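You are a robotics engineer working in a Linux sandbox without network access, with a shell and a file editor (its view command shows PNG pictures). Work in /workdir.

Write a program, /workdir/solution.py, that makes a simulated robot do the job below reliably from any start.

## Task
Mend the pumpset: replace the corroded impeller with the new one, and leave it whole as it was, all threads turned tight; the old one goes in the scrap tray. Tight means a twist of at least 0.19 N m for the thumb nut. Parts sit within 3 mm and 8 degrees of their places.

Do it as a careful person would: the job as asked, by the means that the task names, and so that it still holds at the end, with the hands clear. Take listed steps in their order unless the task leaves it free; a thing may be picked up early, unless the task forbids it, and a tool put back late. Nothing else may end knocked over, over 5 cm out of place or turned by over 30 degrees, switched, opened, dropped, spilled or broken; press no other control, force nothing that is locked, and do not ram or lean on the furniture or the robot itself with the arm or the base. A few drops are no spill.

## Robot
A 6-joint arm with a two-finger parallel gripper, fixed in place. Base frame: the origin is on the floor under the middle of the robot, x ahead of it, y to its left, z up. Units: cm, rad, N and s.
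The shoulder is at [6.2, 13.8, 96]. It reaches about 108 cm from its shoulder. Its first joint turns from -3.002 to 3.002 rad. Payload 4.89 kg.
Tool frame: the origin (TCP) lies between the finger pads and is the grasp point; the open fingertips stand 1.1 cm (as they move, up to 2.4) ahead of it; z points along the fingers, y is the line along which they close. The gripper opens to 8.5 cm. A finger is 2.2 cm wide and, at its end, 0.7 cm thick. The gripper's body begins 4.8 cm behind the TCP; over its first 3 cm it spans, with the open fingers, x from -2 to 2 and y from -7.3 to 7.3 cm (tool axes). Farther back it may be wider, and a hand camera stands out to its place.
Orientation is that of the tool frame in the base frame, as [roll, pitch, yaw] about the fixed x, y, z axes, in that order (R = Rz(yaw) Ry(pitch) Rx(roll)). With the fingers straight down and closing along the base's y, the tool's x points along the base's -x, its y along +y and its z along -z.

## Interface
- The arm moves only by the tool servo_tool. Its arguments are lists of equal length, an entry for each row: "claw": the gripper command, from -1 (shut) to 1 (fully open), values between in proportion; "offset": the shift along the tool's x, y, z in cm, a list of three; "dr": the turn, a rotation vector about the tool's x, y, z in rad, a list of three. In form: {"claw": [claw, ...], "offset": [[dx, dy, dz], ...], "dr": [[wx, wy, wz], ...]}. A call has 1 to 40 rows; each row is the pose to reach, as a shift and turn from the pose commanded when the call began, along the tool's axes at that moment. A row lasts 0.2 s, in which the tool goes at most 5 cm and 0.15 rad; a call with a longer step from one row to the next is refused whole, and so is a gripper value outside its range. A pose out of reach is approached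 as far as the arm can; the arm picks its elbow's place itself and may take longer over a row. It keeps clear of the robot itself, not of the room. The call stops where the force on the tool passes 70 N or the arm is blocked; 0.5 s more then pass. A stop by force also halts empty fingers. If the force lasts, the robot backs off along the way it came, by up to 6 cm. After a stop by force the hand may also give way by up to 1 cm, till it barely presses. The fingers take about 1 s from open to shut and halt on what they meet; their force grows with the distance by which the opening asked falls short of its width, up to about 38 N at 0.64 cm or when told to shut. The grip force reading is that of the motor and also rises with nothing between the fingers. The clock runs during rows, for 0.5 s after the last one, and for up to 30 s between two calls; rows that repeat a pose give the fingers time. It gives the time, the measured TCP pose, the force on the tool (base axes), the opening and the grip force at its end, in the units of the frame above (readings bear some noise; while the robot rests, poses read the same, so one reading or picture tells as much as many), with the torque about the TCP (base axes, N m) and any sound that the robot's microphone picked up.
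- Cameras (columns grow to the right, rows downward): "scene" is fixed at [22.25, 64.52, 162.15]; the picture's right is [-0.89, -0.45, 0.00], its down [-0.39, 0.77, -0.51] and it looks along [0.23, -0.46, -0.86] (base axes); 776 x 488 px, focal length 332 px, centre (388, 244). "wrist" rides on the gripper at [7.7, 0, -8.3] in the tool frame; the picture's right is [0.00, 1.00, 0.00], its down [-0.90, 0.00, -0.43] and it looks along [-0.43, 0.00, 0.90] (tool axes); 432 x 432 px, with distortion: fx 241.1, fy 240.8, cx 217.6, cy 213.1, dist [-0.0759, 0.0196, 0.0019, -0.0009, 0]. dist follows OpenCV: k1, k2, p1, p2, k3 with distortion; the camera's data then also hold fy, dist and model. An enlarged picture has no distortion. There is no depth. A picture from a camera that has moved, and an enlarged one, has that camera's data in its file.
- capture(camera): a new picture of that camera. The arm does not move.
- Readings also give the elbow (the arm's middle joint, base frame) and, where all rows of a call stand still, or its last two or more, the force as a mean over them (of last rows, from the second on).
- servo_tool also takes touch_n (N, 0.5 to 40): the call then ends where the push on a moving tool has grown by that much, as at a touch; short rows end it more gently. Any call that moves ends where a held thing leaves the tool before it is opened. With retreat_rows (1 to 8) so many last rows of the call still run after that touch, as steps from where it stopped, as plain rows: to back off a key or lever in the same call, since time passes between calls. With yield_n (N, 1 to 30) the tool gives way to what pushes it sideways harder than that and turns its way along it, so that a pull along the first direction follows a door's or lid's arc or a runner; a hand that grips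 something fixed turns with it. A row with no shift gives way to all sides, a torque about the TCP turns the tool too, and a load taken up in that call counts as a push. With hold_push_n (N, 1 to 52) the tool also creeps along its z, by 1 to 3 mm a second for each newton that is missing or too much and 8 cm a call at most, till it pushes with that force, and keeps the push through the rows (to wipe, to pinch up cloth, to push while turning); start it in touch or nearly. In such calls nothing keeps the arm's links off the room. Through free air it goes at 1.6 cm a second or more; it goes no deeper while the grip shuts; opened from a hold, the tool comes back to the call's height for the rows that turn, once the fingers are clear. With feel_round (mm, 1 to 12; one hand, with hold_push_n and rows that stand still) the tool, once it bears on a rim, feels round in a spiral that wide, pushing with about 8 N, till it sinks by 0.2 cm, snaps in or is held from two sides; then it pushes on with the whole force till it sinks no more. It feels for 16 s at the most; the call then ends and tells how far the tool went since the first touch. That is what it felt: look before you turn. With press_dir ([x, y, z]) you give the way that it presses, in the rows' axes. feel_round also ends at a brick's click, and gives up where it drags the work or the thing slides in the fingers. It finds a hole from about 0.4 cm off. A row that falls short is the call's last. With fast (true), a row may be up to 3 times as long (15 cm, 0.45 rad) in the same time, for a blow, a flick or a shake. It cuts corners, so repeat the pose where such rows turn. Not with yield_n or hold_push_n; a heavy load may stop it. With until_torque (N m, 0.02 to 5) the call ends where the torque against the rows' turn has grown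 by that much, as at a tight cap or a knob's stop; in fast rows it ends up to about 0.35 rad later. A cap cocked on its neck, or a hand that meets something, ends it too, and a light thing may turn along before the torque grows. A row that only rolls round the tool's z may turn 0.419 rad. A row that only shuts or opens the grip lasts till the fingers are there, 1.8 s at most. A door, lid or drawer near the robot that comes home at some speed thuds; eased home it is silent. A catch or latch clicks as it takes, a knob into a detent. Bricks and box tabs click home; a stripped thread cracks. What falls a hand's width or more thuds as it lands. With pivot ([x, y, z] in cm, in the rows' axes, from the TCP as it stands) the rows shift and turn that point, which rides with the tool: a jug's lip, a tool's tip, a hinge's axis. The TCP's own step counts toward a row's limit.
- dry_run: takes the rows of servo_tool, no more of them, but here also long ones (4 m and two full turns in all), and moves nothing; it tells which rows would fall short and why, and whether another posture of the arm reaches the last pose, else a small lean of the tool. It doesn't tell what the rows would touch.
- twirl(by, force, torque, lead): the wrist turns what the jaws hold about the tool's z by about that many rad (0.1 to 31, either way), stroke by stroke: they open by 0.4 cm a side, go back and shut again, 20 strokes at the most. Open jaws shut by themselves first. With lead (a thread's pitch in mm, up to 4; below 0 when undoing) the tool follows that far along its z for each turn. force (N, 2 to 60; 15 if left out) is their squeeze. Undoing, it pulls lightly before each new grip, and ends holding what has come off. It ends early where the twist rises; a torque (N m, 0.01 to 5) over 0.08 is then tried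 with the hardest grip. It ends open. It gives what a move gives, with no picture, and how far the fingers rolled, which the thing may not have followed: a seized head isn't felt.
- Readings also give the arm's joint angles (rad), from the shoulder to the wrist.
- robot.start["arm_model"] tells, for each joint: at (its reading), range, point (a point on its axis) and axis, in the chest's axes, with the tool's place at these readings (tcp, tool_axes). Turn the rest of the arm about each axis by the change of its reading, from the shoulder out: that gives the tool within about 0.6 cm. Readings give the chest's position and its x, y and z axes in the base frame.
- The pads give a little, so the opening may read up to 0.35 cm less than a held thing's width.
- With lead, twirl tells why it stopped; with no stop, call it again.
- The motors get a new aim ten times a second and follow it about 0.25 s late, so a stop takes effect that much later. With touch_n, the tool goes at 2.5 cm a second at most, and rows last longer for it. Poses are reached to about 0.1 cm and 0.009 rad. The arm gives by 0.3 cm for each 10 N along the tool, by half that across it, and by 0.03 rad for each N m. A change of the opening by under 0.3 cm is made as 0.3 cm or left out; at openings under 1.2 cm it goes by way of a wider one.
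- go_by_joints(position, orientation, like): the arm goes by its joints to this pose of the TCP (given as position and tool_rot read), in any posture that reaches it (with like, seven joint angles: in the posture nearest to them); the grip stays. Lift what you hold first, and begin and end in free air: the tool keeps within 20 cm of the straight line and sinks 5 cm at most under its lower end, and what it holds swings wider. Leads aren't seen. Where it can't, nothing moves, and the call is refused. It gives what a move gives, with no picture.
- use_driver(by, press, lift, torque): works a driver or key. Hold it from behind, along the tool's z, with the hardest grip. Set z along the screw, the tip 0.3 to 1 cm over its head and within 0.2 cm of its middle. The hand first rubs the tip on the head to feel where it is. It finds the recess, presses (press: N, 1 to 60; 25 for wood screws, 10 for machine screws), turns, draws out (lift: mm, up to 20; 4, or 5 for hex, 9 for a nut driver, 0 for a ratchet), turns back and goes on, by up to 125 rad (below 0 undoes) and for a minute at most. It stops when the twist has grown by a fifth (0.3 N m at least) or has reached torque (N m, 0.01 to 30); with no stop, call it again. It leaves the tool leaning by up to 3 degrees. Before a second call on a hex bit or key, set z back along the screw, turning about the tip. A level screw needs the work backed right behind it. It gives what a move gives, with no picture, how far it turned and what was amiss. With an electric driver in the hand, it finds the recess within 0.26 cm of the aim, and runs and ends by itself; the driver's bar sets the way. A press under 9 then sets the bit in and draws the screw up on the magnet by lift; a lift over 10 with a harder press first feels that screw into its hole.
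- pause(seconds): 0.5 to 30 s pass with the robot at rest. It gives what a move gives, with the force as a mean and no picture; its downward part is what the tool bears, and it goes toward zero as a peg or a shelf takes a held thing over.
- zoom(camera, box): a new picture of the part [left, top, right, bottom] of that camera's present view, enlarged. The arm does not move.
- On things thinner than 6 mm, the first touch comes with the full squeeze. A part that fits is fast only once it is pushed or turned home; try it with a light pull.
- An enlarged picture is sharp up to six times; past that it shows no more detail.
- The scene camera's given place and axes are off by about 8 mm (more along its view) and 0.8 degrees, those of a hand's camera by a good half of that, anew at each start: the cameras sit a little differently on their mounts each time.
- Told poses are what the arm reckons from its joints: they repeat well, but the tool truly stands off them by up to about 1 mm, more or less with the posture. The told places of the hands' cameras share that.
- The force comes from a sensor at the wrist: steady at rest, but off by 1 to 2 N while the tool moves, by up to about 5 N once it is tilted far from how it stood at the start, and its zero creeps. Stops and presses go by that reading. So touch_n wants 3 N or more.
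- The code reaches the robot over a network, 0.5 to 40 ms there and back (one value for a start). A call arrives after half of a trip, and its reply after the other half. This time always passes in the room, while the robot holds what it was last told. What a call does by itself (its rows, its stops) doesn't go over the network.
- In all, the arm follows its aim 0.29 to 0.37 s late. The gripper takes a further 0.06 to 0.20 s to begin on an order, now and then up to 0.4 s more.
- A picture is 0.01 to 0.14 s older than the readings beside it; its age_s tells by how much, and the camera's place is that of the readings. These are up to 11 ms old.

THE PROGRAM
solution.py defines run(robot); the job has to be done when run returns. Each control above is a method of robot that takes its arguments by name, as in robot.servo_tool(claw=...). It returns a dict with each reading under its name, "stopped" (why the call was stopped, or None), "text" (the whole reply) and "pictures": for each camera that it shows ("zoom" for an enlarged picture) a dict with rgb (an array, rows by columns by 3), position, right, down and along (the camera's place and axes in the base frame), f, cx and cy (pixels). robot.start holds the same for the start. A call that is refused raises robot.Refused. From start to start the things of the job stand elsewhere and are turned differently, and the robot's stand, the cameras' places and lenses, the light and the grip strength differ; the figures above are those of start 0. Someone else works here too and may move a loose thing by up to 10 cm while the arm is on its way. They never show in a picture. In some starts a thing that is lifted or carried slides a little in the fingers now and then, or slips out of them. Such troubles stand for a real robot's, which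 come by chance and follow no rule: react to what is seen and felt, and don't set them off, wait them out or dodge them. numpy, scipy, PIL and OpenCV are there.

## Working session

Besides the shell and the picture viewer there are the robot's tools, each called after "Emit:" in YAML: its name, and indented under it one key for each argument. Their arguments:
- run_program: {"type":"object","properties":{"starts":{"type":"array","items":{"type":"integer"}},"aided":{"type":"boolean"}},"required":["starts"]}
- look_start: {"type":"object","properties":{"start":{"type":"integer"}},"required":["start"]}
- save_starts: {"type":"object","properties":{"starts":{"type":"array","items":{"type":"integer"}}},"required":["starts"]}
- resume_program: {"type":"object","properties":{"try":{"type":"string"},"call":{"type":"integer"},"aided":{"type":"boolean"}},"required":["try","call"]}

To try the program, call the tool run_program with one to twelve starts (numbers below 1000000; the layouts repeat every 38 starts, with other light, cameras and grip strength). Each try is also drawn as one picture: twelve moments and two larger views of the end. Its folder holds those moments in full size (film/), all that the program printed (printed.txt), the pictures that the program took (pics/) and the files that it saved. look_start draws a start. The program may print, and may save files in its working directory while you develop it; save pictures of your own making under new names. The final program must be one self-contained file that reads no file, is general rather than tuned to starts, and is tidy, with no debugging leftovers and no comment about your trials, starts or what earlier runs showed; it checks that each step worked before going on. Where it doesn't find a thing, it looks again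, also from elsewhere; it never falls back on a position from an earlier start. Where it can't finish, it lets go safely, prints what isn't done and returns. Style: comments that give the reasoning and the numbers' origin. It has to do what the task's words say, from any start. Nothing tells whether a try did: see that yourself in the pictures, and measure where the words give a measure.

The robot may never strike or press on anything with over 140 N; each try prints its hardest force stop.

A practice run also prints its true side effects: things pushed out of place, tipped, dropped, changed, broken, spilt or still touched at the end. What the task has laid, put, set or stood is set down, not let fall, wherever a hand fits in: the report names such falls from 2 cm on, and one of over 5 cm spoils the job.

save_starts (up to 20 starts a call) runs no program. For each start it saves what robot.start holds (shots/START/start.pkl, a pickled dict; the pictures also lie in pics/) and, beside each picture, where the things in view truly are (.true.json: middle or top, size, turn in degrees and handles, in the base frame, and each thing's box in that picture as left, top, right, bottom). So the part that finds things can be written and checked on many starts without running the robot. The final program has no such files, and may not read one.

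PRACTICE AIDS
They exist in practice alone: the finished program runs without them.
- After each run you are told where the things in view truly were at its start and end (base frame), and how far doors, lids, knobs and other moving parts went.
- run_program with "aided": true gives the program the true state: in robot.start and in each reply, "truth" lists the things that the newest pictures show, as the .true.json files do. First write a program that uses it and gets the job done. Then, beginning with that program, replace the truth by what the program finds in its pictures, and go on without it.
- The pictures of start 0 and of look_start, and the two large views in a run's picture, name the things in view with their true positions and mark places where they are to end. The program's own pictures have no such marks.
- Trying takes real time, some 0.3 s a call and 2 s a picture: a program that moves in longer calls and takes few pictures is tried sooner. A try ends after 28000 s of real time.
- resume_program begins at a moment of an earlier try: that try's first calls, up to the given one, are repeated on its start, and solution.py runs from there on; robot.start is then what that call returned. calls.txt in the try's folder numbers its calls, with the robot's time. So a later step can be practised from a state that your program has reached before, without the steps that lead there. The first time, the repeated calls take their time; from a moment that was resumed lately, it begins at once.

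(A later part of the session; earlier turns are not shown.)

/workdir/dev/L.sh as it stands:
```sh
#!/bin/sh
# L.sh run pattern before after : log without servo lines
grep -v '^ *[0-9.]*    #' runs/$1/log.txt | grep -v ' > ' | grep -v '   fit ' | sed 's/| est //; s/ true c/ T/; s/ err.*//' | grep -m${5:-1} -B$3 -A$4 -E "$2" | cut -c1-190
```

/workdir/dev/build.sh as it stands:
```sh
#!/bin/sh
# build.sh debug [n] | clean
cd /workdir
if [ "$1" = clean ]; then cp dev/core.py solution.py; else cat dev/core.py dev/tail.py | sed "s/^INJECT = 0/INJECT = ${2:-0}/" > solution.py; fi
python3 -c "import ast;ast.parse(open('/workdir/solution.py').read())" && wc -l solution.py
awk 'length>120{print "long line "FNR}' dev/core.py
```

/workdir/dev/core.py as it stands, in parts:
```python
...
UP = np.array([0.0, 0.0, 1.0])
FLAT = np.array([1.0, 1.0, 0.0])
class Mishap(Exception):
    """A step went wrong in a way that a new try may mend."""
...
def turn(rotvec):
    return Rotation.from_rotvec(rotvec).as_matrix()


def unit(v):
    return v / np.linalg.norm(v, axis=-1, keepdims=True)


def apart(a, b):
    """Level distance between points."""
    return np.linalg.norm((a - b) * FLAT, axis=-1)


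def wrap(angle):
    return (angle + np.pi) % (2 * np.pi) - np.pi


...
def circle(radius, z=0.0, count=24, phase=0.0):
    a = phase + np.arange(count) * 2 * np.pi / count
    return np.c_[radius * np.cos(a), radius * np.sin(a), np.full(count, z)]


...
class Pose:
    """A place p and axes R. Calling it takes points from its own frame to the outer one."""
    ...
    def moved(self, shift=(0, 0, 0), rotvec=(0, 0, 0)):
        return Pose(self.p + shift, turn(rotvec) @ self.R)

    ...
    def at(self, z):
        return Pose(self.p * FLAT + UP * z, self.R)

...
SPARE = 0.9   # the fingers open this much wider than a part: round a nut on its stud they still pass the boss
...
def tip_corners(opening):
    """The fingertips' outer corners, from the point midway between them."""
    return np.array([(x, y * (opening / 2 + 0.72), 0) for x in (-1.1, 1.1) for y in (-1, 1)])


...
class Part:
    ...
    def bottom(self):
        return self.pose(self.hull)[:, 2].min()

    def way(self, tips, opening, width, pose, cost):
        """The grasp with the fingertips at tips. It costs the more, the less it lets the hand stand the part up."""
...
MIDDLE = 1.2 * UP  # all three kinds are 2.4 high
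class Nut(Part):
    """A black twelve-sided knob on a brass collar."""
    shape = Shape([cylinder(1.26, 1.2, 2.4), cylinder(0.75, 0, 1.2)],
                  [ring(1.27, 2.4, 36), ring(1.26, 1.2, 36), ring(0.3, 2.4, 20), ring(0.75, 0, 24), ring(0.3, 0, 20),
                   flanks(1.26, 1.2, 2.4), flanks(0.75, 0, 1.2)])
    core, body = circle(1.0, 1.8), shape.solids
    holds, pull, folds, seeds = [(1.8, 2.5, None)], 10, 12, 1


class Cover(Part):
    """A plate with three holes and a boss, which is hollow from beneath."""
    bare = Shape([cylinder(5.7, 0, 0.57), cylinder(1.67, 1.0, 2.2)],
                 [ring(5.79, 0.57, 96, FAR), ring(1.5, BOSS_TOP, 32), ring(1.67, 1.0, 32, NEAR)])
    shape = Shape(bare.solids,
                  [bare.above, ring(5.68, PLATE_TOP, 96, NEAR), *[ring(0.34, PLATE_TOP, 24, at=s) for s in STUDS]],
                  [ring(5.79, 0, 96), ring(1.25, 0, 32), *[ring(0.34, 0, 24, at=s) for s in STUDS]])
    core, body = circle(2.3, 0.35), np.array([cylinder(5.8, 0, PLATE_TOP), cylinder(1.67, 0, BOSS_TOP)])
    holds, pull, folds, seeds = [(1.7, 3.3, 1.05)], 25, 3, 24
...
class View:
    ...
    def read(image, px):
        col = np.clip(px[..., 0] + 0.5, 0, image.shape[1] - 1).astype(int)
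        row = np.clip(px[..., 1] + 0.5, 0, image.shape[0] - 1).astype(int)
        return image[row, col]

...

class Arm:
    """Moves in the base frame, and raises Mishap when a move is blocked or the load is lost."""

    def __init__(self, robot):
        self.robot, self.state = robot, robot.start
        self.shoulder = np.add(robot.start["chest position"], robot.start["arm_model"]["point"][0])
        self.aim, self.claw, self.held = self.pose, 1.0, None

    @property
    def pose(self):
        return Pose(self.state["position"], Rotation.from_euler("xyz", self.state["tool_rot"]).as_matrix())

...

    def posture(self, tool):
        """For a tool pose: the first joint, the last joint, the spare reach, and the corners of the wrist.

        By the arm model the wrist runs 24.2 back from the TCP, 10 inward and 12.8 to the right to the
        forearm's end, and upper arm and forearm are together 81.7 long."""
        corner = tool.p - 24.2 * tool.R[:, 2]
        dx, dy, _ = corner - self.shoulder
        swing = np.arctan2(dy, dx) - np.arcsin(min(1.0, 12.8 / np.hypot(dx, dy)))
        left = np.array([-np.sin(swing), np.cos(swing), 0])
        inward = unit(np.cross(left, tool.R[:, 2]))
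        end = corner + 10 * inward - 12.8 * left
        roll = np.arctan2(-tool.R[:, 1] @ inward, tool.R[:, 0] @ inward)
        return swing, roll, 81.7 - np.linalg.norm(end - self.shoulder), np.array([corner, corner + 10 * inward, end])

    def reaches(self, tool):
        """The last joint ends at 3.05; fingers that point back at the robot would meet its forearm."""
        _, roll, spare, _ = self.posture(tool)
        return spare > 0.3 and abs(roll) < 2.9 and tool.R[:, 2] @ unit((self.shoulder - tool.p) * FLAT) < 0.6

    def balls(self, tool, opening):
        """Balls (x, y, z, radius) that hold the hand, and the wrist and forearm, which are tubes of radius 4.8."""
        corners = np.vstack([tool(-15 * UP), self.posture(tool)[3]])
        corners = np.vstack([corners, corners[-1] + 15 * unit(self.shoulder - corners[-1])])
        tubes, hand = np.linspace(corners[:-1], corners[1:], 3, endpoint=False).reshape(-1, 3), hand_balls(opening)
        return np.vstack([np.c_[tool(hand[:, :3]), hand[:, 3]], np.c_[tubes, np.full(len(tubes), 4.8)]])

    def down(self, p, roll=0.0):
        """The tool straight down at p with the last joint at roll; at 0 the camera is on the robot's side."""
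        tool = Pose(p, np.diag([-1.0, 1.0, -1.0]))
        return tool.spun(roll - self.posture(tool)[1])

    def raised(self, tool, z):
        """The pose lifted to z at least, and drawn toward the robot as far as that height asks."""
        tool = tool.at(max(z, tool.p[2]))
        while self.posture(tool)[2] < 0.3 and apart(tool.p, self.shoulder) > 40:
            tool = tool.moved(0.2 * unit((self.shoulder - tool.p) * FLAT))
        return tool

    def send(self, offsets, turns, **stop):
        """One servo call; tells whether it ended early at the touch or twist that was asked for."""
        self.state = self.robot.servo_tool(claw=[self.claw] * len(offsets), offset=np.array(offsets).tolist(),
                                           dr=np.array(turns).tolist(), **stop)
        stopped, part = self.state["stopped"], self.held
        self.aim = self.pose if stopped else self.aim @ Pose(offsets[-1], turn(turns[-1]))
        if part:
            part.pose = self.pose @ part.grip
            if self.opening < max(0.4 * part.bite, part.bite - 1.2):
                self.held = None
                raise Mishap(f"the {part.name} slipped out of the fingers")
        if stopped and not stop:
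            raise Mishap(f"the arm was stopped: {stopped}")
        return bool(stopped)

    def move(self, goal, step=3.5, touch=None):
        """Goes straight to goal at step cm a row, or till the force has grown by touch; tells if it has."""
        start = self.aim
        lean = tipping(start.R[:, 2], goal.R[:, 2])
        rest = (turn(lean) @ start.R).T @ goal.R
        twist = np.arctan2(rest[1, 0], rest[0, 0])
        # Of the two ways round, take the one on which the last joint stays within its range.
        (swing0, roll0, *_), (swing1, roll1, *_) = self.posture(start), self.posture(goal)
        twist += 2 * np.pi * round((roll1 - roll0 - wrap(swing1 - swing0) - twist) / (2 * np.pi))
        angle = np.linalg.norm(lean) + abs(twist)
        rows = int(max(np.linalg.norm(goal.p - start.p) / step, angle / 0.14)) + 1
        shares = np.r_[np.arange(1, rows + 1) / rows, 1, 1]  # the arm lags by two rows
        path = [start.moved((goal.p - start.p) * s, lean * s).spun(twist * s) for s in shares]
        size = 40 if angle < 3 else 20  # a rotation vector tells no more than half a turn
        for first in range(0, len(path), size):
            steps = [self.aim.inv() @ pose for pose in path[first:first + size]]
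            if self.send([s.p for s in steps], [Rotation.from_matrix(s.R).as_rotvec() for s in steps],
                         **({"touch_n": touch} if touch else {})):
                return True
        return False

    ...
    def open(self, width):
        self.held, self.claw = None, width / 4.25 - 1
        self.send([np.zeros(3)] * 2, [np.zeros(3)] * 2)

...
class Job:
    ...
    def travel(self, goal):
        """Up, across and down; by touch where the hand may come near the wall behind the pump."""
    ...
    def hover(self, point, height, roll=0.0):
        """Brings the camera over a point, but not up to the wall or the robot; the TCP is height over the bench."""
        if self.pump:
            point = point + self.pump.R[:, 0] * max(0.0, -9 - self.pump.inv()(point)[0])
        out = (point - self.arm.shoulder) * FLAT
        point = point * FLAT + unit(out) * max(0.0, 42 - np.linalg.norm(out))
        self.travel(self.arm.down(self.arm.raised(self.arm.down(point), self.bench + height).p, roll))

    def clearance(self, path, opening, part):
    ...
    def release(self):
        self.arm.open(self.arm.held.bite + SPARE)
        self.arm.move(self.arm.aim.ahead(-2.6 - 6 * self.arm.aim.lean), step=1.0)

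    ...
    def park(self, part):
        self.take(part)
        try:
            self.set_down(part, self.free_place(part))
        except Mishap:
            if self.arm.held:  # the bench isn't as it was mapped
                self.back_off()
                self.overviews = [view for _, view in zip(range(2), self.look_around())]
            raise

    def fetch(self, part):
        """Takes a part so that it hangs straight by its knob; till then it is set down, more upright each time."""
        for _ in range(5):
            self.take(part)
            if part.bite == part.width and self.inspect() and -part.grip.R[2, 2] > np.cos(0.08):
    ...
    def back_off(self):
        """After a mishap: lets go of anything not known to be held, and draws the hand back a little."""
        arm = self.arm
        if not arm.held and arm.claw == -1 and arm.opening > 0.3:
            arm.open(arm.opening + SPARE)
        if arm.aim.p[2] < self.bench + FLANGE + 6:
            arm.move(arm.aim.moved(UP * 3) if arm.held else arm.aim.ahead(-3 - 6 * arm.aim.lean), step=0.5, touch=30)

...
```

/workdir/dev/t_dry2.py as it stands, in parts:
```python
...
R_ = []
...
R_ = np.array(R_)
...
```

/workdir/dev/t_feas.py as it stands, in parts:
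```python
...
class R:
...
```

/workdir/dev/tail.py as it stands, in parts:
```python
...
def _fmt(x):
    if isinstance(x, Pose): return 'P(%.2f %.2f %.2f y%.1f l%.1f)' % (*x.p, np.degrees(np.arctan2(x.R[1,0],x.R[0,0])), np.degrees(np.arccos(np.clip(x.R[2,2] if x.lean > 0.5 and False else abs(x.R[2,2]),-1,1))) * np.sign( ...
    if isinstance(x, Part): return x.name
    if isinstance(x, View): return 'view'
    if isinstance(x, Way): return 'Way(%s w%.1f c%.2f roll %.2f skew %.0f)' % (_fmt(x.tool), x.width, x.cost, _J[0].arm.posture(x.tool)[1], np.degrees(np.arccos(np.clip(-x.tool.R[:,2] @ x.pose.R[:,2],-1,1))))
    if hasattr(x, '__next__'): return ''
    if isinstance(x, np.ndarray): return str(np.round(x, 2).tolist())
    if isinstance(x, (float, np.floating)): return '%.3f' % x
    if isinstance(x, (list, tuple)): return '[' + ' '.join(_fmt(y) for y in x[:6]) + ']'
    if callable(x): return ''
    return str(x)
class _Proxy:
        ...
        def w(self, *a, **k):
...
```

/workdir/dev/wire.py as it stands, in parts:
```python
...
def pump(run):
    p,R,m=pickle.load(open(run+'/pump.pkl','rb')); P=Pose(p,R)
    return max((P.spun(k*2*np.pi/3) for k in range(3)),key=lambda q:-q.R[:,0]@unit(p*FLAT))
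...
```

```bash
cd /workdir && cp dev/core.py dev/core_v2.py && python3 - <<'EOF'
import re
s = open('dev/core.py').read()
def rep(a, b, n=1):
    global s
    assert s.count(a) == n, (a, s.count(a))
    s = s.replace(a, b)
rep('''class Arm:
    """Moves in the base frame''', '''# The first and the last joint, how much farther out and in the tool could go, and the corners of the wrist.
Posture = namedtuple("Posture", "swing roll outward inward corners")


class Arm:
    """Moves in the base frame''')
a, b = s.index('    def posture(self, tool):'), s.index('    def balls(self, tool, opening):')
s = s[:a] + '''    def posture(self, tool):
        """How the arm stands with the tool at this pose.

        By the arm model the wrist runs 24.2 back from the TCP, 10 inward and 12.8 to the right to the
        forearm's end; the upper arm is 42.5 long and the forearm 39.2. The robot's mast lets the upper arm
        lean back by 10 degrees, and folded to under 24 the arm meets itself."""
        corner = tool.p - 24.2 * tool.R[:, 2]
        dx, dy, _ = corner - self.shoulder
        swing = np.arctan2(dy, dx) - np.arcsin(min(1.0, 12.8 / np.hypot(dx, dy)))
        front, left, _ = turn(UP * swing).T
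        inward = unit(np.cross(left, tool.R[:, 2]))
        end = corner + 10 * inward - 12.8 * left
        roll = np.arctan2(-tool.R[:, 1] @ inward, tool.R[:, 0] @ inward)
        span, elbow = np.linalg.norm(end - self.shoulder), self.shoulder + 42.5 * unit(UP - 0.18 * front)
        return Posture(swing, roll, 81.7 - span, min(span - 24, np.linalg.norm(end - elbow) - 39.2),
                       np.array([corner, corner + 10 * inward, end]))

    def reaches(self, tool):
        """The last joint ends at 2.97; fingers that point back or far to the right would meet the forearm."""
        posture = self.posture(tool)
        front, left, _ = tool.R[:, 2] @ turn(UP * posture.swing)
        return min(posture.outward, posture.inward) > 0.3 and abs(posture.roll) < 2.85 and front > -0.6 and left > -0.85

''' + s[b:]
rep('self.posture(tool)[3]', 'self.posture(tool).corners')
a, b = s.index('    def raised(self, tool, z):'), s.index('    def send(self')
s = s[:a] + '''    def raised(self, tool, z):
        """The pose lifted to z at least, and moved toward the robot or away from it as far as that height asks."""
        tool, step = tool.at(max(z, tool.p[2])), 0.2 * unit((tool.p - self.shoulder) * FLAT)
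        while self.posture(tool).outward < 0.3 and apart(tool.p, self.shoulder) > 40:
            tool = tool.moved(-step)
        while self.posture(tool).inward < 0.3 or apart(tool.p, self.shoulder) < 30:
            tool = tool.moved(step)
        return tool

''' + s[b:]
rep('''        stopped, part = self.state["stopped"], self.held
        self.aim = self.pose if stopped else self.aim @ Pose(offsets[-1], turn(turns[-1]))
''', '''        stopped, short, part = self.state["stopped"], "out of reach" in self.state["text"], self.held
        self.aim = self.pose if stopped or short else self.aim @ Pose(offsets[-1], turn(turns[-1]))
''')
rep('''        if stopped and not stop:
            raise Mishap(f"the arm was stopped: {stopped}")
''', '''        if short or (stopped and not stop):
            raise Mishap(f"the arm didn't get there: {stopped or 'out of reach'}")
''')
rep('''        (swing0, roll0, *_), (swing1, roll1, *_) = self.posture(start), self.posture(goal)
        twist += 2 * np.pi * round((roll1 - roll0 - wrap(swing1 - swing0) - twist) / (2 * np.pi))
''', '''        old, new = self.posture(start), self.posture(goal)
        twist += 2 * np.pi * round((new.roll - old.roll - wrap(new.swing - old.swing) - twist) / (2 * np.pi))
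''')
s = re.sub(r'posture\(([\w.]+)\)\[1\]', r'posture(\1).roll', s)
rep('''        out = (point - self.arm.shoulder) * FLAT
        point = point * FLAT + unit(out) * max(0.0, 42 - np.linalg.norm(out))
        self.travel(self.arm.down(self.arm.raised(self.arm.down(point), self.bench + height).p, roll))
''', '''        self.travel(self.arm.down(self.arm.raised(self.arm.down(point * FLAT), self.bench + height).p, roll))
''')
rep('''"""Brings the camera over a point, but not up to the wall or the robot; the TCP is height over the bench."""''',
    '''"""Brings the camera over a point, but not up to the wall; the TCP is height over the bench."""''')
rep('''    holds, pull, folds, seeds = [(1.8, 2.5, None)], 10, 12, 1
''', '''    holds, pull, folds, seeds = [(1.8, 2.5, None)], 10, 12, 1

    def grasps(self):
        """Where it lies hemmed in, any pinch will do to carry it into the open; it is 2.4 to 3.2 across."""
        yield from super().grasps()
        for y in circle(1):
            for z in [turn(y * lean) @ -UP for lean in np.arange(-7, 8) * 0.15]:
                tips = Pose(self.pose(MIDDLE) + 0.6 * z, np.c_[np.cross(y, z), y, z])
                tips = tips.moved(UP * max(0.0, self.bottom() + 0.2 - tips(tip_corners(0))[:, 2].min()))
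                yield self.way(tips, 3.2 + SPARE, 2.4, self.pose, 3.0)
''')
rep('''        self.back_off()
        if self.arm.held:
            self.park(self.arm.held)
        self.arm.move''', '''        self.back_off()
        if self.arm.held and self.retry < 3:
            self.park(self.arm.held)
        elif self.arm.held:  # with no good place for it, it is lowered till something bears it
            self.hover(self.pump(np.array([20, 0, 0])), 12)
            self.arm.move(self.arm.aim.at(self.bench), step=0.3, touch=4)
            self.release()
        self.arm.move''')
open('dev/core.py', 'w').write(s)
EOF
sed -i 's/_J\[0\].arm.posture(x.tool)\[1\]/_J[0].arm.posture(x.tool).roll/' dev/tail.py; grep -n 'posture(' dev/core.py | grep '\[' ; sh dev/build.sh debug 0; cat dev/t_feas.py
```

```text
655:        corners = np.vstack([tool(-15 * UP), self.posture(tool).corners])
839:            costs = 0.15 * doubts + [way.cost + 0.2 * abs(self.arm.posture(way.tool).roll) for way in ways]
1438 solution.py
import sys; sys.path.insert(0,'dev')
from dbg import *
import pickle, json, time
class R:
    def __init__(s,n): s.start=pickle.load(open(f'shots/{n}/start.pkl','rb'))
class V:
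    def room(s,p,k): return np.full(p.shape[:-1],20.)
def mk(n):
    j=Job(R(n)); t=json.load(open(f'shots/{n}/pics/000_scene.true.json'))['things']
    c=[x for x in t if x['name']=='pump cover'][0]
    j.pump=Pose([*c['centre'][:2],90.2]).spun(np.radians(c['yaw']-90)); j.bench=74.0
    j.tray=Pose(j.pump(np.array([-.5,-27,0]))).at(74.4).spun(np.radians(c['yaw'])); j.overviews=[V()]
    return j
if __name__=='__main__':
    rng=np.random.default_rng(1)
    kind,tilts={'n':('nut',(0,67,90,180)),'i':('imp',(0,139,180)),'c':('cov',(0,158,180))}[sys.argv[1]]
    for n in (1,6,19):
        j=mk(n); part={'nut':j.nuts[0],'imp':j.new,'cov':j.cover}[kind]
        for tilt in tilts:
            out=[]
            for r in (7,8.5,10,12,15,22):
                ok=tot=0; left=[]
                for k in range(8):
                    a=rng.uniform(-np.pi,np.pi); q=np.array([r*np.cos(a),r*np.sin(a),-FLANGE])
                    if np.abs(q[:2]).max()<7+part.radius*.5: q[2]+=.6
                    part.pose=part.resting(turn(UP*rng.uniform(0,6.3))@turn([0,np.radians(tilt),0]),j.pump(q))
                    if j.gaps(part.pose(part.hull),part).min()<-.1: continue
                    tot+=1
                    try: w,_=j.choose(part,part.grasps(),[V()]); ok+=1
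                    except Mishap: left.append(int(np.degrees(a)))
                out.append('r%g %d/%d%s'%(r,ok,tot,left if left and len(left)<4 else ''))
            print(n,tilt,' '.join(out),flush=True)
```

```bash
cd /workdir && sed -i 's/for r in (7,8.5,10,12,15,22):/for r in eval(sys.argv[2]):/; s/for k in range(8):/for k in range(int(sys.argv[3])):/; s/if left and len(left)<4 else/if left else/' dev/t_feas.py && time python3 dev/t_feas.py n '(6.6,7.5,9,28,36)' 10
```

```text
1 0 r6.6 8/10[4, 17] r7.5 8/8 r9 8/8 r28 10/10 r36 10/10
1 67 r6.6 8/10[15, 178] r7.5 10/10 r9 9/9 r28 10/10 r36 10/10
1 90 r6.6 6/10[22, 14, 10, -167] r7.5 10/10 r9 8/8 r28 10/10 r36 10/10
1 180 r6.6 6/8[20, -156] r7.5 8/8 r9 9/9 r28 10/10 r36 10/10
6 0 r6.6 5/10[160, 170, -146, 177, 132] r7.5 7/7 r9 8/9[-179] r28 7/10[167, 139, 145] r36 7/10[141, -172, 134]
6 67 r6.6 5/8[-119, -149, 139] r7.5 6/9[-130, 167, -164] r9 8/9[156] r28 7/10[-153, -147, 154] r36 7/10[131, 142, 175]
6 90 r6.6 6/9[130, 156, -143] r7.5 7/8[-178] r9 9/10[172] r28 8/10[155, 164] r36 9/10[-127]
6 180 r6.6 6/9[164, -167, -163] r7.5 8/9[-151] r9 6/8[148, 153] r28 5/10[-154, 170, 145, -176, 155] r36 7/10[160, -157, 169]
19 0 r6.6 6/10[-176, 156, 169, -141] r7.5 7/8[-178] r9 7/8[-164] r28 9/10[-165] r36 7/10[-138, 171, 165]
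19 67 r6.6 6/9[174, 151, -137] r7.5 6/8[176, 179] r9 9/10[163] r28 8/10[162, 174] r36 5/10[-157, 131, -138, 157, 131]
19 90 r6.6 8/8 r7.5 9/10[-174] r9 8/10[173, 149] r28 8/10[-136, -163] r36 8/10[127, 163]
19 180 r6.6 7/9[-141, 153] r7.5 8/8 r9 8/9[-161] r28 7/10[161, -165, 176] r36 7/10[147, 127, -142]
real	3m38.998s
user	3m38.824s
sys	0m0.143s
```

Emit:
run_program:
  starts: [35]
  aided: true

```text
start 35: the program ran to its end; ended at 1068 s after 503 calls; force stops 0; side effects: none; picture: runs/020_start35/film.png
truly, at the start (base frame, cm): new impeller middle [56.2, 32.9, 75.2], turned -110.0 degrees; pump cover middle [55.5, 55.5, 91.4], turned -45.0 degrees; thumb nut middle [52.2, 52.2, 92.1], turned -45.0 degrees; thumb nut middle [60.0, 54.3, 92.1], turned -45.0 degrees; thumb nut middle [54.3, 60.0, 92.1], turned -45.0 degrees; scrap tray top [36.8, 75.0, 74.4], turned -45.0 degrees
truly, at the end (base frame, cm): pump cover middle [55.6, 55.5, 91.4], turned -45.0 degrees; thumb nut middle [52.2, 52.2, 92.1], turned 72.0 degrees; thumb nut middle [60.0, 54.3, 92.1], turned 83.0 degrees; thumb nut middle [54.3, 60.0, 92.1], turned 153.0 degrees; corroded impeller middle [36.5, 74.1, 75.6], turned -32.0 degrees; scrap tray top [36.8, 75.0, 74.4], turned -45.0 degrees; scrap tray middle [36.8, 75.0, 75.2], turned -45.0 degrees
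run on nut 1: the thumb nut slipped out of the fingers
The pumpset is mended.
```

```bash
cd /workdir && sh dev/build.sh debug 3
```

```text
1438 solution.py
```

Emit:
run_program:
  starts: [1,6,15,32,20,29]
  aided: true

```text
start 1: the program ran to its end; ended at 1581 s after 809 calls; force stops 0; side effects: none; picture: runs/021_start1/film.png
truly, at the start (base frame, cm): new impeller middle [74.4, 16.2, 75.2], turned 160.0 degrees; pump cover middle [58.5, 20.0, 91.4], turned -90.0 degrees; thumb nut middle [53.8, 20.0, 92.1], turned -90.0 degrees; thumb nut middle [60.9, 15.9, 92.1], turned -90.0 degrees; thumb nut middle [60.8, 24.1, 92.1], turned -90.0 degrees; scrap tray top [59.0, 47.0, 74.4], turned -90.0 degrees
truly, at the end (base frame, cm): pump cover middle [58.5, 20.0, 91.4], turned -90.0 degrees; thumb nut middle [53.8, 20.0, 92.1], turned 73.0 degrees; thumb nut middle [60.8, 15.9, 92.1], turned 45.0 degrees; thumb nut middle [60.9, 24.1, 92.1], turned 101.0 degrees; corroded impeller middle [58.5, 46.2, 75.6], turned 34.0 degrees; scrap tray top [59.0, 47.0, 74.4], turned -90.0 degrees; scrap tray middle [59.0, 47.0, 75.2], turned -90.0 degrees
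take off nut 2: the thumb nut slipped out of the fingers
take off nut 3: the hand has no room or reach for the thumb nut
take off nut 3: the hand has no room or reach for the thumb nut
take off nut 3: the hand has no room or reach for the thumb nut
take off the cover: the hand has no room or reach for the cover
take off the cover: the hand has no room or reach for the cover
take off the cover: the hand has no room or reach for the cover
take off the cover: the hand has no room or reach for the cover
put the old impeller in the scrap tray: the corroded impeller slipped out of the fingers
put the old impeller in the scrap tray: the corroded impeller slipped out of the fingers
run on nut 2: the thumb nut slipped out of the fingers
run on nut 2: the thumb nut can't be taken straight
The pumpset is mended.

start 6: the program ran to its end; ended at 242 s after 142 calls; force stops 6, the hardest at 86 N; side effects: none; picture: runs/021_start6/film.png
truly, at the start (base frame, cm): new impeller middle [81.6, 51.4, 75.2], turned 75.0 degrees; pump cover middle [66.1, 59.0, 91.4], turned -45.0 degrees; thumb nut middle [62.8, 55.7, 92.1], turned -45.0 degrees; thumb nut middle [70.7, 57.8, 92.1], turned -45.0 degrees; thumb nut middle [64.9, 63.6, 92.1], turned -45.0 degrees; scrap tray top [47.4, 78.5, 74.4], turned -45.0 degrees
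truly, at the end (base frame, cm): new impeller middle [81.6, 51.4, 75.2], turned 75.0 degrees; pump cover middle [66.1, 59.0, 91.4], turned -45.0 degrees; thumb nut middle [58.3, 50.9, 75.1], turned -91.0 degrees; thumb nut middle [70.7, 57.8, 92.1], turned -45.0 degrees; thumb nut middle [64.9, 63.6, 92.1], turned -45.0 degrees; scrap tray top [47.4, 78.5, 74.4], turned -45.0 degrees; scrap tray middle [47.4, 78.5, 75.2], turned -45.0 degrees
take off nut 1: the thumb nut slipped out of the fingers
take off nut 1: the arm didn't get there: stopped in row 2: the force on the tool passed its limit at 86 N (the readings are from after the stop); the commanded pose is now the measured one
take off nut 1: the arm didn't get there: stopped in row 7: the force on the tool passed its limit at 70 N (the readings are from after the stop); the commanded pose is now the measured one
take off nut 1: the arm didn't get there: stopped in row 7: the force on the tool passed its limit at 80 N (the readings are from after the stop); the commanded pose is now the measured one
take off nut 1: the arm didn't get there: stopped in row 7: the force on the tool passed its limit at 78 N (the readings are from after the stop); the commanded pose is now the measured one
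take off nut 1: the arm didn't get there: stopped in row 7: the force on the tool passed its limit at 70 N (the readings are from after the stop); the commanded pose is now the measured one
take off nut 1: the arm didn't get there: stopped in row 7: the force on the tool passed its limit at 70 N (the readings are from after the stop); the commanded pose is now the measured one
Not done: take off nut 1; take off nut 2; take off nut 3; take off the cover; measure the impeller's seat; put the old impeller in the scrap tray; press the new impeller home; put the cover back; run on nut 1; run on nut 2; run on nut 3; tighten nut 1; tighten nut 2; tighten nut 3; check the closed pump

start 15: the program ran to its end; ended at 768 s after 326 calls; force stops 0; side effects: none; picture: runs/021_start15/film.png
truly, at the start (base frame, cm): new impeller middle [70.9, 57.3, 75.2], turned -51.0 degrees; pump cover middle [55.5, 62.6, 91.4], turned -45.0 degrees; thumb nut middle [52.2, 59.3, 92.1], turned -45.0 degrees; thumb nut middle [60.0, 61.4, 92.1], turned -45.0 degrees; thumb nut middle [54.3, 67.1, 92.1], turned -45.0 degrees; scrap tray top [36.8, 82.0, 74.4], turned -45.0 degrees
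truly, at the end (base frame, cm): new impeller middle [65.6, 63.7, 75.6], turned -75.0 degrees; pump cover middle [50.5, 42.6, 75.2], turned -60.0 degrees; thumb nut middle [43.6, 49.6, 75.2], turned -168.0 degrees; thumb nut middle [39.6, 54.8, 75.2], turned 174.0 degrees; thumb nut middle [37.7, 47.7, 75.2], turned 158.0 degrees; corroded impeller middle [36.6, 81.2, 75.6], turned -10.0 degrees; scrap tray top [36.8, 82.0, 74.4], turned -45.0 degrees; leaflet middle [88.0, 67.6, 87.3], turned -31.0 degrees
press the new impeller home: the new impeller slipped out of the fingers
press the new impeller home: the new impeller slipped out of the fingers
press the new impeller home: the hand met something on its way
press the new impeller home: the hand met something on its way
press the new impeller home: the hand met something on its way
press the new impeller home: the hand met something on its way
press the new impeller home: the hand met something on its way
Not done: press the new impeller home; put the cover back; run on nut 1; run on nut 2; run on nut 3; tighten nut 1; tighten nut 2; tighten nut 3; check the closed pump

start 32: the program ran to its end; ended at 1089 s after 525 calls; force stops 0; side effects: none; picture: runs/021_start32/film.png
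truly, at the start (base frame, cm): new impeller middle [48.9, 53.7, 75.2], turned -52.0 degrees; pump cover middle [73.2, 52.0, 91.4], turned -45.0 degrees; thumb nut middle [69.9, 48.6, 92.1], turned -45.0 degrees; thumb nut middle [77.7, 50.8, 92.1], turned -45.0 degrees; thumb nut middle [72.0, 56.5, 92.1], turned -45.0 degrees; scrap tray top [54.4, 71.4, 74.4], turned -45.0 degrees
truly, at the end (base frame, cm): pump cover middle [73.2, 52.1, 91.4], turned -45.0 degrees; thumb nut middle [69.9, 48.6, 92.1], turned 140.0 degrees; thumb nut middle [77.7, 50.8, 92.1], turned 147.0 degrees; thumb nut middle [72.0, 56.5, 92.1], turned 93.0 degrees; corroded impeller middle [53.6, 70.4, 75.6], turned -28.0 degrees; scrap tray top [54.4, 71.6, 74.4], turned -45.0 degrees; leaflet middle [103.8, 54.7, 87.3], turned -33.0 degrees; scrap tray middle [54.4, 71.6, 75.2], turned -45.0 degrees
take off nut 1: the thumb nut slipped out of the fingers
run on nut 2: the thumb nut slipped out of the fingers
run on nut 2: the thumb nut slipped out of the fingers
The pumpset is mended.

start 20: the program ran to its end; ended at 1576 s after 771 calls; force stops 0; side effects: none; picture: runs/021_start20/film.png
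truly, at the start (base frame, cm): new impeller middle [78.4, 36.2, 75.2], turned 1.0 degrees; pump cover middle [66.1, 44.9, 91.4], turned -45.0 degrees; thumb nut middle [62.8, 41.6, 92.1], turned -45.0 degrees; thumb nut middle [70.6, 43.7, 92.1], turned -45.0 degrees; thumb nut middle [64.9, 49.5, 92.1], turned -45.0 degrees; scrap tray top [47.4, 64.4, 74.4], turned -45.0 degrees
truly, at the end (base frame, cm): pump cover middle [66.1, 45.0, 91.4], turned -45.0 degrees; thumb nut middle [70.6, 43.7, 92.1], turned 160.0 degrees; thumb nut middle [64.9, 49.5, 92.1], turned -20.0 degrees; thumb nut middle [62.8, 41.6, 92.1], turned 68.0 degrees; corroded impeller middle [46.7, 63.4, 75.6], turned -27.0 degrees; scrap tray top [47.4, 64.4, 74.4], turned -45.0 degrees; scrap tray middle [47.4, 64.4, 75.2], turned -45.0 degrees; leaflet middle [102.8, 44.4, 87.3], turned -54.0 degrees
take off nut 1: the thumb nut slipped out of the fingers
take off nut 1: the thumb nut slipped out of the fingers
take off the cover: the cover slipped out of the fingers
run on nut 1: the thumb nut slipped out of the fingers
run on nut 1: the thumb nut slipped out of the fingers
run on nut 2: the thumb nut slipped out of the fingers
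run on nut 2: the thumb nut slipped out of the fingers
tighten nut 3: the fingers met something on the way to the thumb nut
The pumpset is mended.

start 29: the program ran to its end; ended at 1188 s after 613 calls; force stops 0; side effects: none; picture: runs/021_start29/film.png
truly, at the start (base frame, cm): new impeller middle [79.8, 39.1, 75.2], turned 31.0 degrees; pump cover middle [66.1, 44.9, 91.4], turned -45.0 degrees; thumb nut middle [62.8, 41.6, 92.1], turned -45.0 degrees; thumb nut middle [70.6, 43.7, 92.1], turned -45.0 degrees; thumb nut middle [64.9, 49.5, 92.1], turned -45.0 degrees; scrap tray top [47.4, 64.4, 74.4], turned -45.0 degrees
truly, at the end (base frame, cm): pump cover middle [66.1, 45.0, 91.4], turned -45.0 degrees; thumb nut middle [62.8, 41.6, 92.1], turned -141.0 degrees; thumb nut middle [70.6, 43.7, 92.1], turned 92.0 degrees; thumb nut middle [64.9, 49.5, 92.1], turned 77.0 degrees; corroded impeller middle [46.6, 63.2, 75.6], turned -27.0 degrees; scrap tray top [47.4, 64.4, 74.4], turned -45.0 degrees; leaflet middle [96.1, 51.5, 87.3], turned -39.0 degrees; scrap tray middle [47.4, 64.4, 75.2], turned -45.0 degrees
take off nut 1: the thumb nut slipped out of the fingers
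take off nut 2: the thumb nut slipped out of the fingers
press the new impeller home: the new impeller slipped out of the fingers
The pumpset is mended.
```

```bash
cd /workdir && grep -v '   fit ' runs/021_start6/log.txt | grep -v ' > ' | awk '/INJECT/{f=1} f' | head -52 | sed 's/| est //; s/ true c/ T/; s/ err.*//' | cut -c1-215
```

```text
 136.5  ! INJECT drop thumb nut at r=10.9
 139.4    #65 rows 8  p [58.21, 51.26, 97.93] F [0.2, 0.1, 0.1] M [-0.01, 0.05, 0.01] w 0.0 j6 -0.02  ['heard: thud']
 139.4 ! set_down Mishap('the thumb nut slipped out of the fingers')
 139.4 ! park Mishap('the thumb nut slipped out of the fingers')
 139.4 ! remove_nut Mishap('the thumb nut slipped out of the fingers')
 139.4    TRUTH [('new impeller', [81.6, 51.4, 75.2], 0), ('pump cover', [66.1, 59.0, 91.4], 0), ('thumb nut', [58.3, 50.9, 75.1], 67), ('thumb nut', [70.7, 57.8, 92.1], 0), ('thumb nut', [64.9, 63.6, 92.1], 0), ('s
 139.4 < back_off 
 139.4 < height inf P(58.25 51.29 94.93 y70.1 l0.4) T[64.9, 63.6, 92.1] y-45.0 t0
 141.7    #66 rows 2  p [58.21, 51.25, 97.93] F [0.4, 0.3, 0.1] M [-0.04, 0.08, 0.01] w 8.51 j6 -0.02  
 141.7    # transit 101.4 
 143.0    #67 rows 3  p [58.25, 51.28, 101.39] F [-0.1, -0.2, -0.2] M [0.03, -0.03, 0.01] w 8.48 j6 -0.02  
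 144.5    #68 rows 4  p [58.33, 51.37, 104.95] F [-0.2, 0.0, -0.1] M [0.01, -0.02, 0.0] w 8.48 j6 -0.01  
 144.5    #69 capture 
 144.5    #70 zoom [177, 172, 253, 248]
 144.5 < track False P(58.25 51.29 94.93 y70.1 l0.4) T[64.9, 63.6, 92.1] y-45.0 t0
 144.5    #71 zoom [180, 115, 252, 187]
 144.5 < spot True P(57.23 50.04 74.64 y119.4 l67.4) T[58.3, 50.9, 75.1] y-91.0 t67
 144.5    # transit 97.2 
 147.2    #72 rows 6  p [65.86, 41.68, 104.0] F [-0.6, 0.4, 0.1] M [-0.05, -0.06, 0.02] w 8.48 j6 -0.01  
 147.2    #73 capture 
 147.2    #74 zoom [259, 97, 331, 169]
 147.2 < track True P(57.22 50.05 74.64 y119.9 l67.3) T[58.3, 50.9, 75.1] y-91.0 t67
 147.2 < find view P(57.22 50.05 74.64 y119.9 l67.3) T[58.3, 50.9, 75.1] y-91.0 t67
 147.2 < choose [Way(P(58.44 51.17 76.51 y-137.2 l-0.0) w2.5 c2.96 roll -0.15 skew 67) 0.000] P(57.22 50.05 74.64 y119.9 l67.3) T[58.3, 50.9, 75.1] y-91.0 t67
 149.5    #75 rows 2  p [65.85, 41.69, 104.01] F [-0.4, 0.6, 0.2] M [-0.06, -0.03, 0.01] w 3.39 j6 -0.01  
 149.5    # transit 97.2 
 151.4    #76 rows 6  p [58.51, 51.22, 97.27] F [-0.1, -0.3, 0.1] M [0.07, -0.02, 0.0] w 3.39 j6 -0.16  
 153.5    #77 rows 7  p [58.92, 51.45, 82.23] F [2.2, 4.0, 32.1] M [0.84, -0.75, 0.04] w 3.39 j6 -0.16  
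 153.5    #78 zoom [173, 160, 259, 246]
 153.5 < track True P(57.24 50.09 74.63 y118.1 l66.0) T[58.3, 50.9, 75.1] y-91.0 t67
 155.0    #79 rows 3  p [59.1, 51.65, 82.07] F [1.7, 5.4, 53.7] M [1.34, -1.3, 0.35] w 3.39 j6 -0.16  
 155.9    #80 rows 3  p [59.15, 51.76, 82.0] F [-2.5, -1.6, 5.2] M [0.31, -0.35, 0.09] w 3.39 j6 -0.15 stopped in row 2: the force on the tool passed its limit at 86 N (the readings are from after the stop); the c [
 155.9 ! reach_in Mishap("the arm didn't get there: stopped in row 2: the force on the tool passed its limit at 86 N (the readings are from after the stop); the commanded pose is now the measured one")
 155.9 ! take Mishap("the arm didn't get there: stopped in row 2: the force on the tool passed its limit at 86 N (the readings are from after the stop); the commanded pose is now the measured one")
 155.9 ! park Mishap("the arm didn't get there: stopped in row 2: the force on the tool passed its limit at 86 N (the readings are from after the stop); the commanded pose is now the measured one")
 155.9 ! remove_nut Mishap("the arm didn't get there: stopped in row 2: the force on the tool passed its limit at 86 N (the readings are from after the stop); the commanded pose is now the measured one")
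 155.9    TRUTH [('new impeller', [81.6, 51.4, 75.2], 0), ('pump cover', [66.1, 59.0, 91.4], 0), ('thumb nut', [58.3, 50.9, 75.1], 67), ('thumb nut', [70.7, 57.8, 92.1], 0), ('thumb nut', [64.9, 63.6, 92.1], 0), ('s
 158.6    #81 rows 10 {'touch_n': 30} p [59.02, 51.64, 85.49] F [-0.1, 0.2, 0.2] M [-0.03, -0.01, 0.0] w 3.39 j6 -0.15  ['stops so far: 1, the hardest at 86 N']
 158.6 < back_off 
 158.6 < height inf P(57.24 50.09 74.63 y118.1 l66.0) T[58.3, 50.9, 75.1] y-91.0 t67
 160.5    #82 rows 2  p [59.01, 51.64, 85.49] F [-0.1, 0.1, 0.2] M [-0.01, 0.0, 0.0] w 8.48 j6 -0.15  ['stops so far: 1, the hardest at 86 N']
 160.5    # transit 98.0 
 162.4    #83 rows 6  p [59.14, 51.73, 97.92] F [0.3, 0.2, 0.1] M [-0.04, 0.05, 0.01] w 8.48 j6 -0.15  ['stops so far: 1, the hardest at 86 N']
 164.1    #84 rows 5  p [57.56, 50.48, 104.89] F [0.0, 0.6, 0.0] M [-0.05, 0.02, 0.01] w 8.48 j6 0.00  ['stops so far: 1, the hardest at 86 N']
 164.1    #85 capture 
 164.1    #86 zoom [181, 126, 253, 198]
 164.1 < track True P(57.22 50.02 74.64 y119.8 l67.4) T[58.3, 50.9, 75.1] y-91.0 t67
 164.1    # transit 97.2 
 166.2    #87 rows 6  p [66.06, 41.85, 103.94] F [-0.3, 0.5, 0.0] M [-0.06, -0.01, -0.01] w 8.48 j6 0.00  ['stops so far: 1, the hardest at 86 N']
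 166.2    #88 capture 
 166.2    #89 zoom [259, 99, 331, 171]
 166.2 < track True P(57.20 50.03 74.64 y120.2 l67.4) T[58.3, 50.9, 75.1] y-91.0 t67
```

```bash
cd /workdir && grep -v '   fit ' runs/021_start15/log.txt | grep -v ' > ' | grep -m1 -B16 -A8 'met something' | sed 's/| est //; s/ true c/ T/; s/ err.*//' | cut -c1-215; echo; sh dev/L.sh 021_start1 'no room' 8 0 1; echo;  sh dev/L.sh 021_start1 'no room or reach for the cover' 4 0 1
```

```text
 526.2 < find view P(65.94 63.04 76.71 y21.2 l-41.6) T[65.6, 63.7, 75.6] y-75.0 t139
 526.2 < choose [Way(P(66.04 62.81 77.08 y96.4 l-52.2) w5.9 c13.42 roll 1.74 skew 169) 3.967] P(65.94 63.04 76.71 y21.2 l-41.6) T[65.6, 63.7, 75.6] y-75.0 t139
 526.2    # transit 96.1 
 532.6    #235 rows 14 {'touch_n': 12} p [64.66, 61.73, 105.02] F [0.4, -0.5, 0.1] M [0.07, 0.04, 0.01] w 8.51 j6 1.80  
 532.6    #236 capture 
 532.6    # transit 96.1 
 537.3    #237 rows 20 {'touch_n': 12} p [64.67, 61.71, 104.98] F [0.3, -0.4, -0.6] M [0.05, 0.04, 0.0] w 8.51 j6 -0.97  
 539.5    #238 rows 8 {'touch_n': 12} p [64.7, 61.72, 105.03] F [0.3, -0.4, -0.2] M [0.06, 0.03, 0.01] w 8.51 j6 -1.80  
 539.5    #239 capture 
 539.5 < choose [Way(P(65.95 63.22 77.08 y107.2 l-13.1) w5.9 c10.41 roll 1.86 skew 148) 7.580] P(65.94 63.04 76.71 y21.2 l-41.6) T[65.6, 63.7, 75.6] y-75.0 t139
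 541.1    #240 rows 2  p [64.7, 61.72, 105.03] F [0.5, -0.6, -0.2] M [0.08, 0.05, 0.01] w 6.83 j6 -1.80  
 541.1    # transit 106.8 
 542.4    #241 rows 3  p [64.13, 61.1, 106.81] F [0.6, -0.3, -0.1] M [0.04, 0.08, 0.01] w 6.83 j6 -1.81  
 547.2    #242 rows 20  p [63.36, 59.35, 106.83] F [0.0, 0.0, 0.4] M [-0.01, 0.02, 0.01] w 6.83 j6 0.70  
 550.0    #243 rows 11  p [63.01, 58.54, 106.88] F [0.3, 0.2, 0.3] M [-0.02, 0.04, 0.01] w 6.83 j6 1.82  
 559.6    #244 rows 10 {'touch_n': 12} p [66.47, 62.03, 86.18] F [0.8, -0.6, 1.3] M [0.03, 0.06, 0.04] w 6.83 j6 1.83 stopped in row 8: the force on the tool changed by as much as was asked; the commanded pose now l
 559.6 ! take Mishap('the hand met something on its way')
 559.6 ! fetch Mishap('the hand met something on its way')
 559.6 ! fit_new Mishap('the hand met something on its way')
 559.6    TRUTH [('new impeller', [65.6, 63.7, 75.6], 139), ('pump cover', [50.5, 42.6, 75.2], 0), ('thumb nut', [43.6, 49.6, 75.2], 0), ('thumb nut', [39.6, 54.8, 75.2], 0), ('thumb nut', [37.7, 47.7, 75.2], 0), ('
 562.5    #245 rows 11 {'touch_n': 30} p [67.31, 61.62, 90.39] F [0.0, 0.2, 0.1] M [-0.02, 0.0, 0.01] w 6.83 j6 1.83  
 562.5 < back_off 
 563.9    #246 rows 2  p [67.31, 61.62, 90.39] F [0.1, 0.2, -0.1] M [-0.02, 0.01, 0.01] w 8.51 j6 1.83  
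 563.9    # transit 106.9 
 565.9    #247 rows 7  p [63.39, 57.89, 106.84] F [-0.2, -0.3, 0.5] M [0.05, -0.03, 0.01] w 8.51 j6 1.81  

 288.4 < set_down  P(39.50 24.95 74.05 y39.3 l0.1) T[39.6, 24.9, 75.2] y128.0 t0
 288.4 < park  P(39.50 24.95 74.05 y39.3 l0.1) T[39.6, 24.9, 75.2] y128.0 t0
 288.4 < remove_nut  P(39.50 24.95 74.05 y39.3 l0.1) T[39.6, 24.9, 75.2] y128.0 t0
 293.1 < height 0.028 P(60.76 24.07 90.94 y179.9 l0.4) T[60.9, 24.1, 92.1] y-90.0 t0
 300.6 < reach_in  P(60.76 24.07 90.94 y179.9 l0.4) T[60.9, 24.1, 92.1] y-90.0 t0
 361.5 < undo  P(60.76 24.06 92.79 y25.5 l0.5) T[60.8, 24.0, 94.2] y124.0 t0
 361.5 < take  P(60.76 24.06 92.79 y25.5 l0.5) T[60.8, 24.0, 94.2] y124.0 t0
 361.5 < free_place [35.42, 17.0, 74.01] P(60.76 24.06 92.79 y25.5 l0.5) T[60.8, 24.0, 94.2] y124.0 t0
 361.5 ! choose Mishap('the hand has no room or reach for the thumb nut')

 412.4 < reach_in  P(58.36 19.98 90.18 y-179.6 l0.0) T[58.4, 20.0, 91.4] y-90.0 t0
 417.3 < lift  P(58.37 19.99 92.68 y-179.6 l0.1) T[58.4, 20.0, 93.9] y-90.0 t0
 417.3 < take  P(58.37 19.99 92.68 y-179.6 l0.1) T[58.4, 20.0, 93.9] y-90.0 t0
 417.3 < free_place [37.42, 10.0, 74.01] P(58.37 19.99 92.68 y-179.6 l0.1) T[58.4, 20.0, 93.9] y-90.0 t0
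 417.3 ! choose Mishap('the hand has no room or reach for the cover')
```

```bash
cd /workdir && cat >> dev/t_dry2.py <<'EOF'
print('small span, el<104')
for r in sorted(R_[(R_[:, 2] < 26) & (R_[:, 1] < 104)].tolist(), key=lambda r: r[2]): print('bad %d el %.0f D %.0f zl %.2f zf %.2f roll %.1f swing %.0f corner %.0f' % tuple(r))
EOF
python3 dev/t_dry2.py | sed -n '/small span/,$p'; ls runs/021_start6/film runs/021_start15/film; python3 - <<'EOF'
import cv2, glob, numpy as np
f = sorted(glob.glob('/workdir/runs/021_start6/film/*')); g = sorted(glob.glob('/workdir/runs/021_start15/film/*'))
print(cv2.imread(f[0]).shape)
EOF
```

```text
runs/021_start15/film:
00_0s.png
01_26s.png
02_63s.png
03_92s.png
04_124s.png
05_181s.png
06_231s.png
07_330s.png
08_410s.png
09_514s.png
10_712s.png
11_768s.png

runs/021_start6/film:
00_0s.png
01_22s.png
02_34s.png
03_55s.png
04_73s.png
05_88s.png
06_113s.png
07_130s.png
08_155s.png
09_185s.png
10_207s.png
11_242s.png
(400, 640, 3)Traceback (most recent call last):
  File "/workdir/dev/t_dry2.py", line 8, in <module>
    t = Pose(p, R); sw, roll, spare, cs = arm.posture(t)
                    ^^^^^^^^^^^^^^^^^^^
ValueError: too many values to unpack (expected 4)
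```

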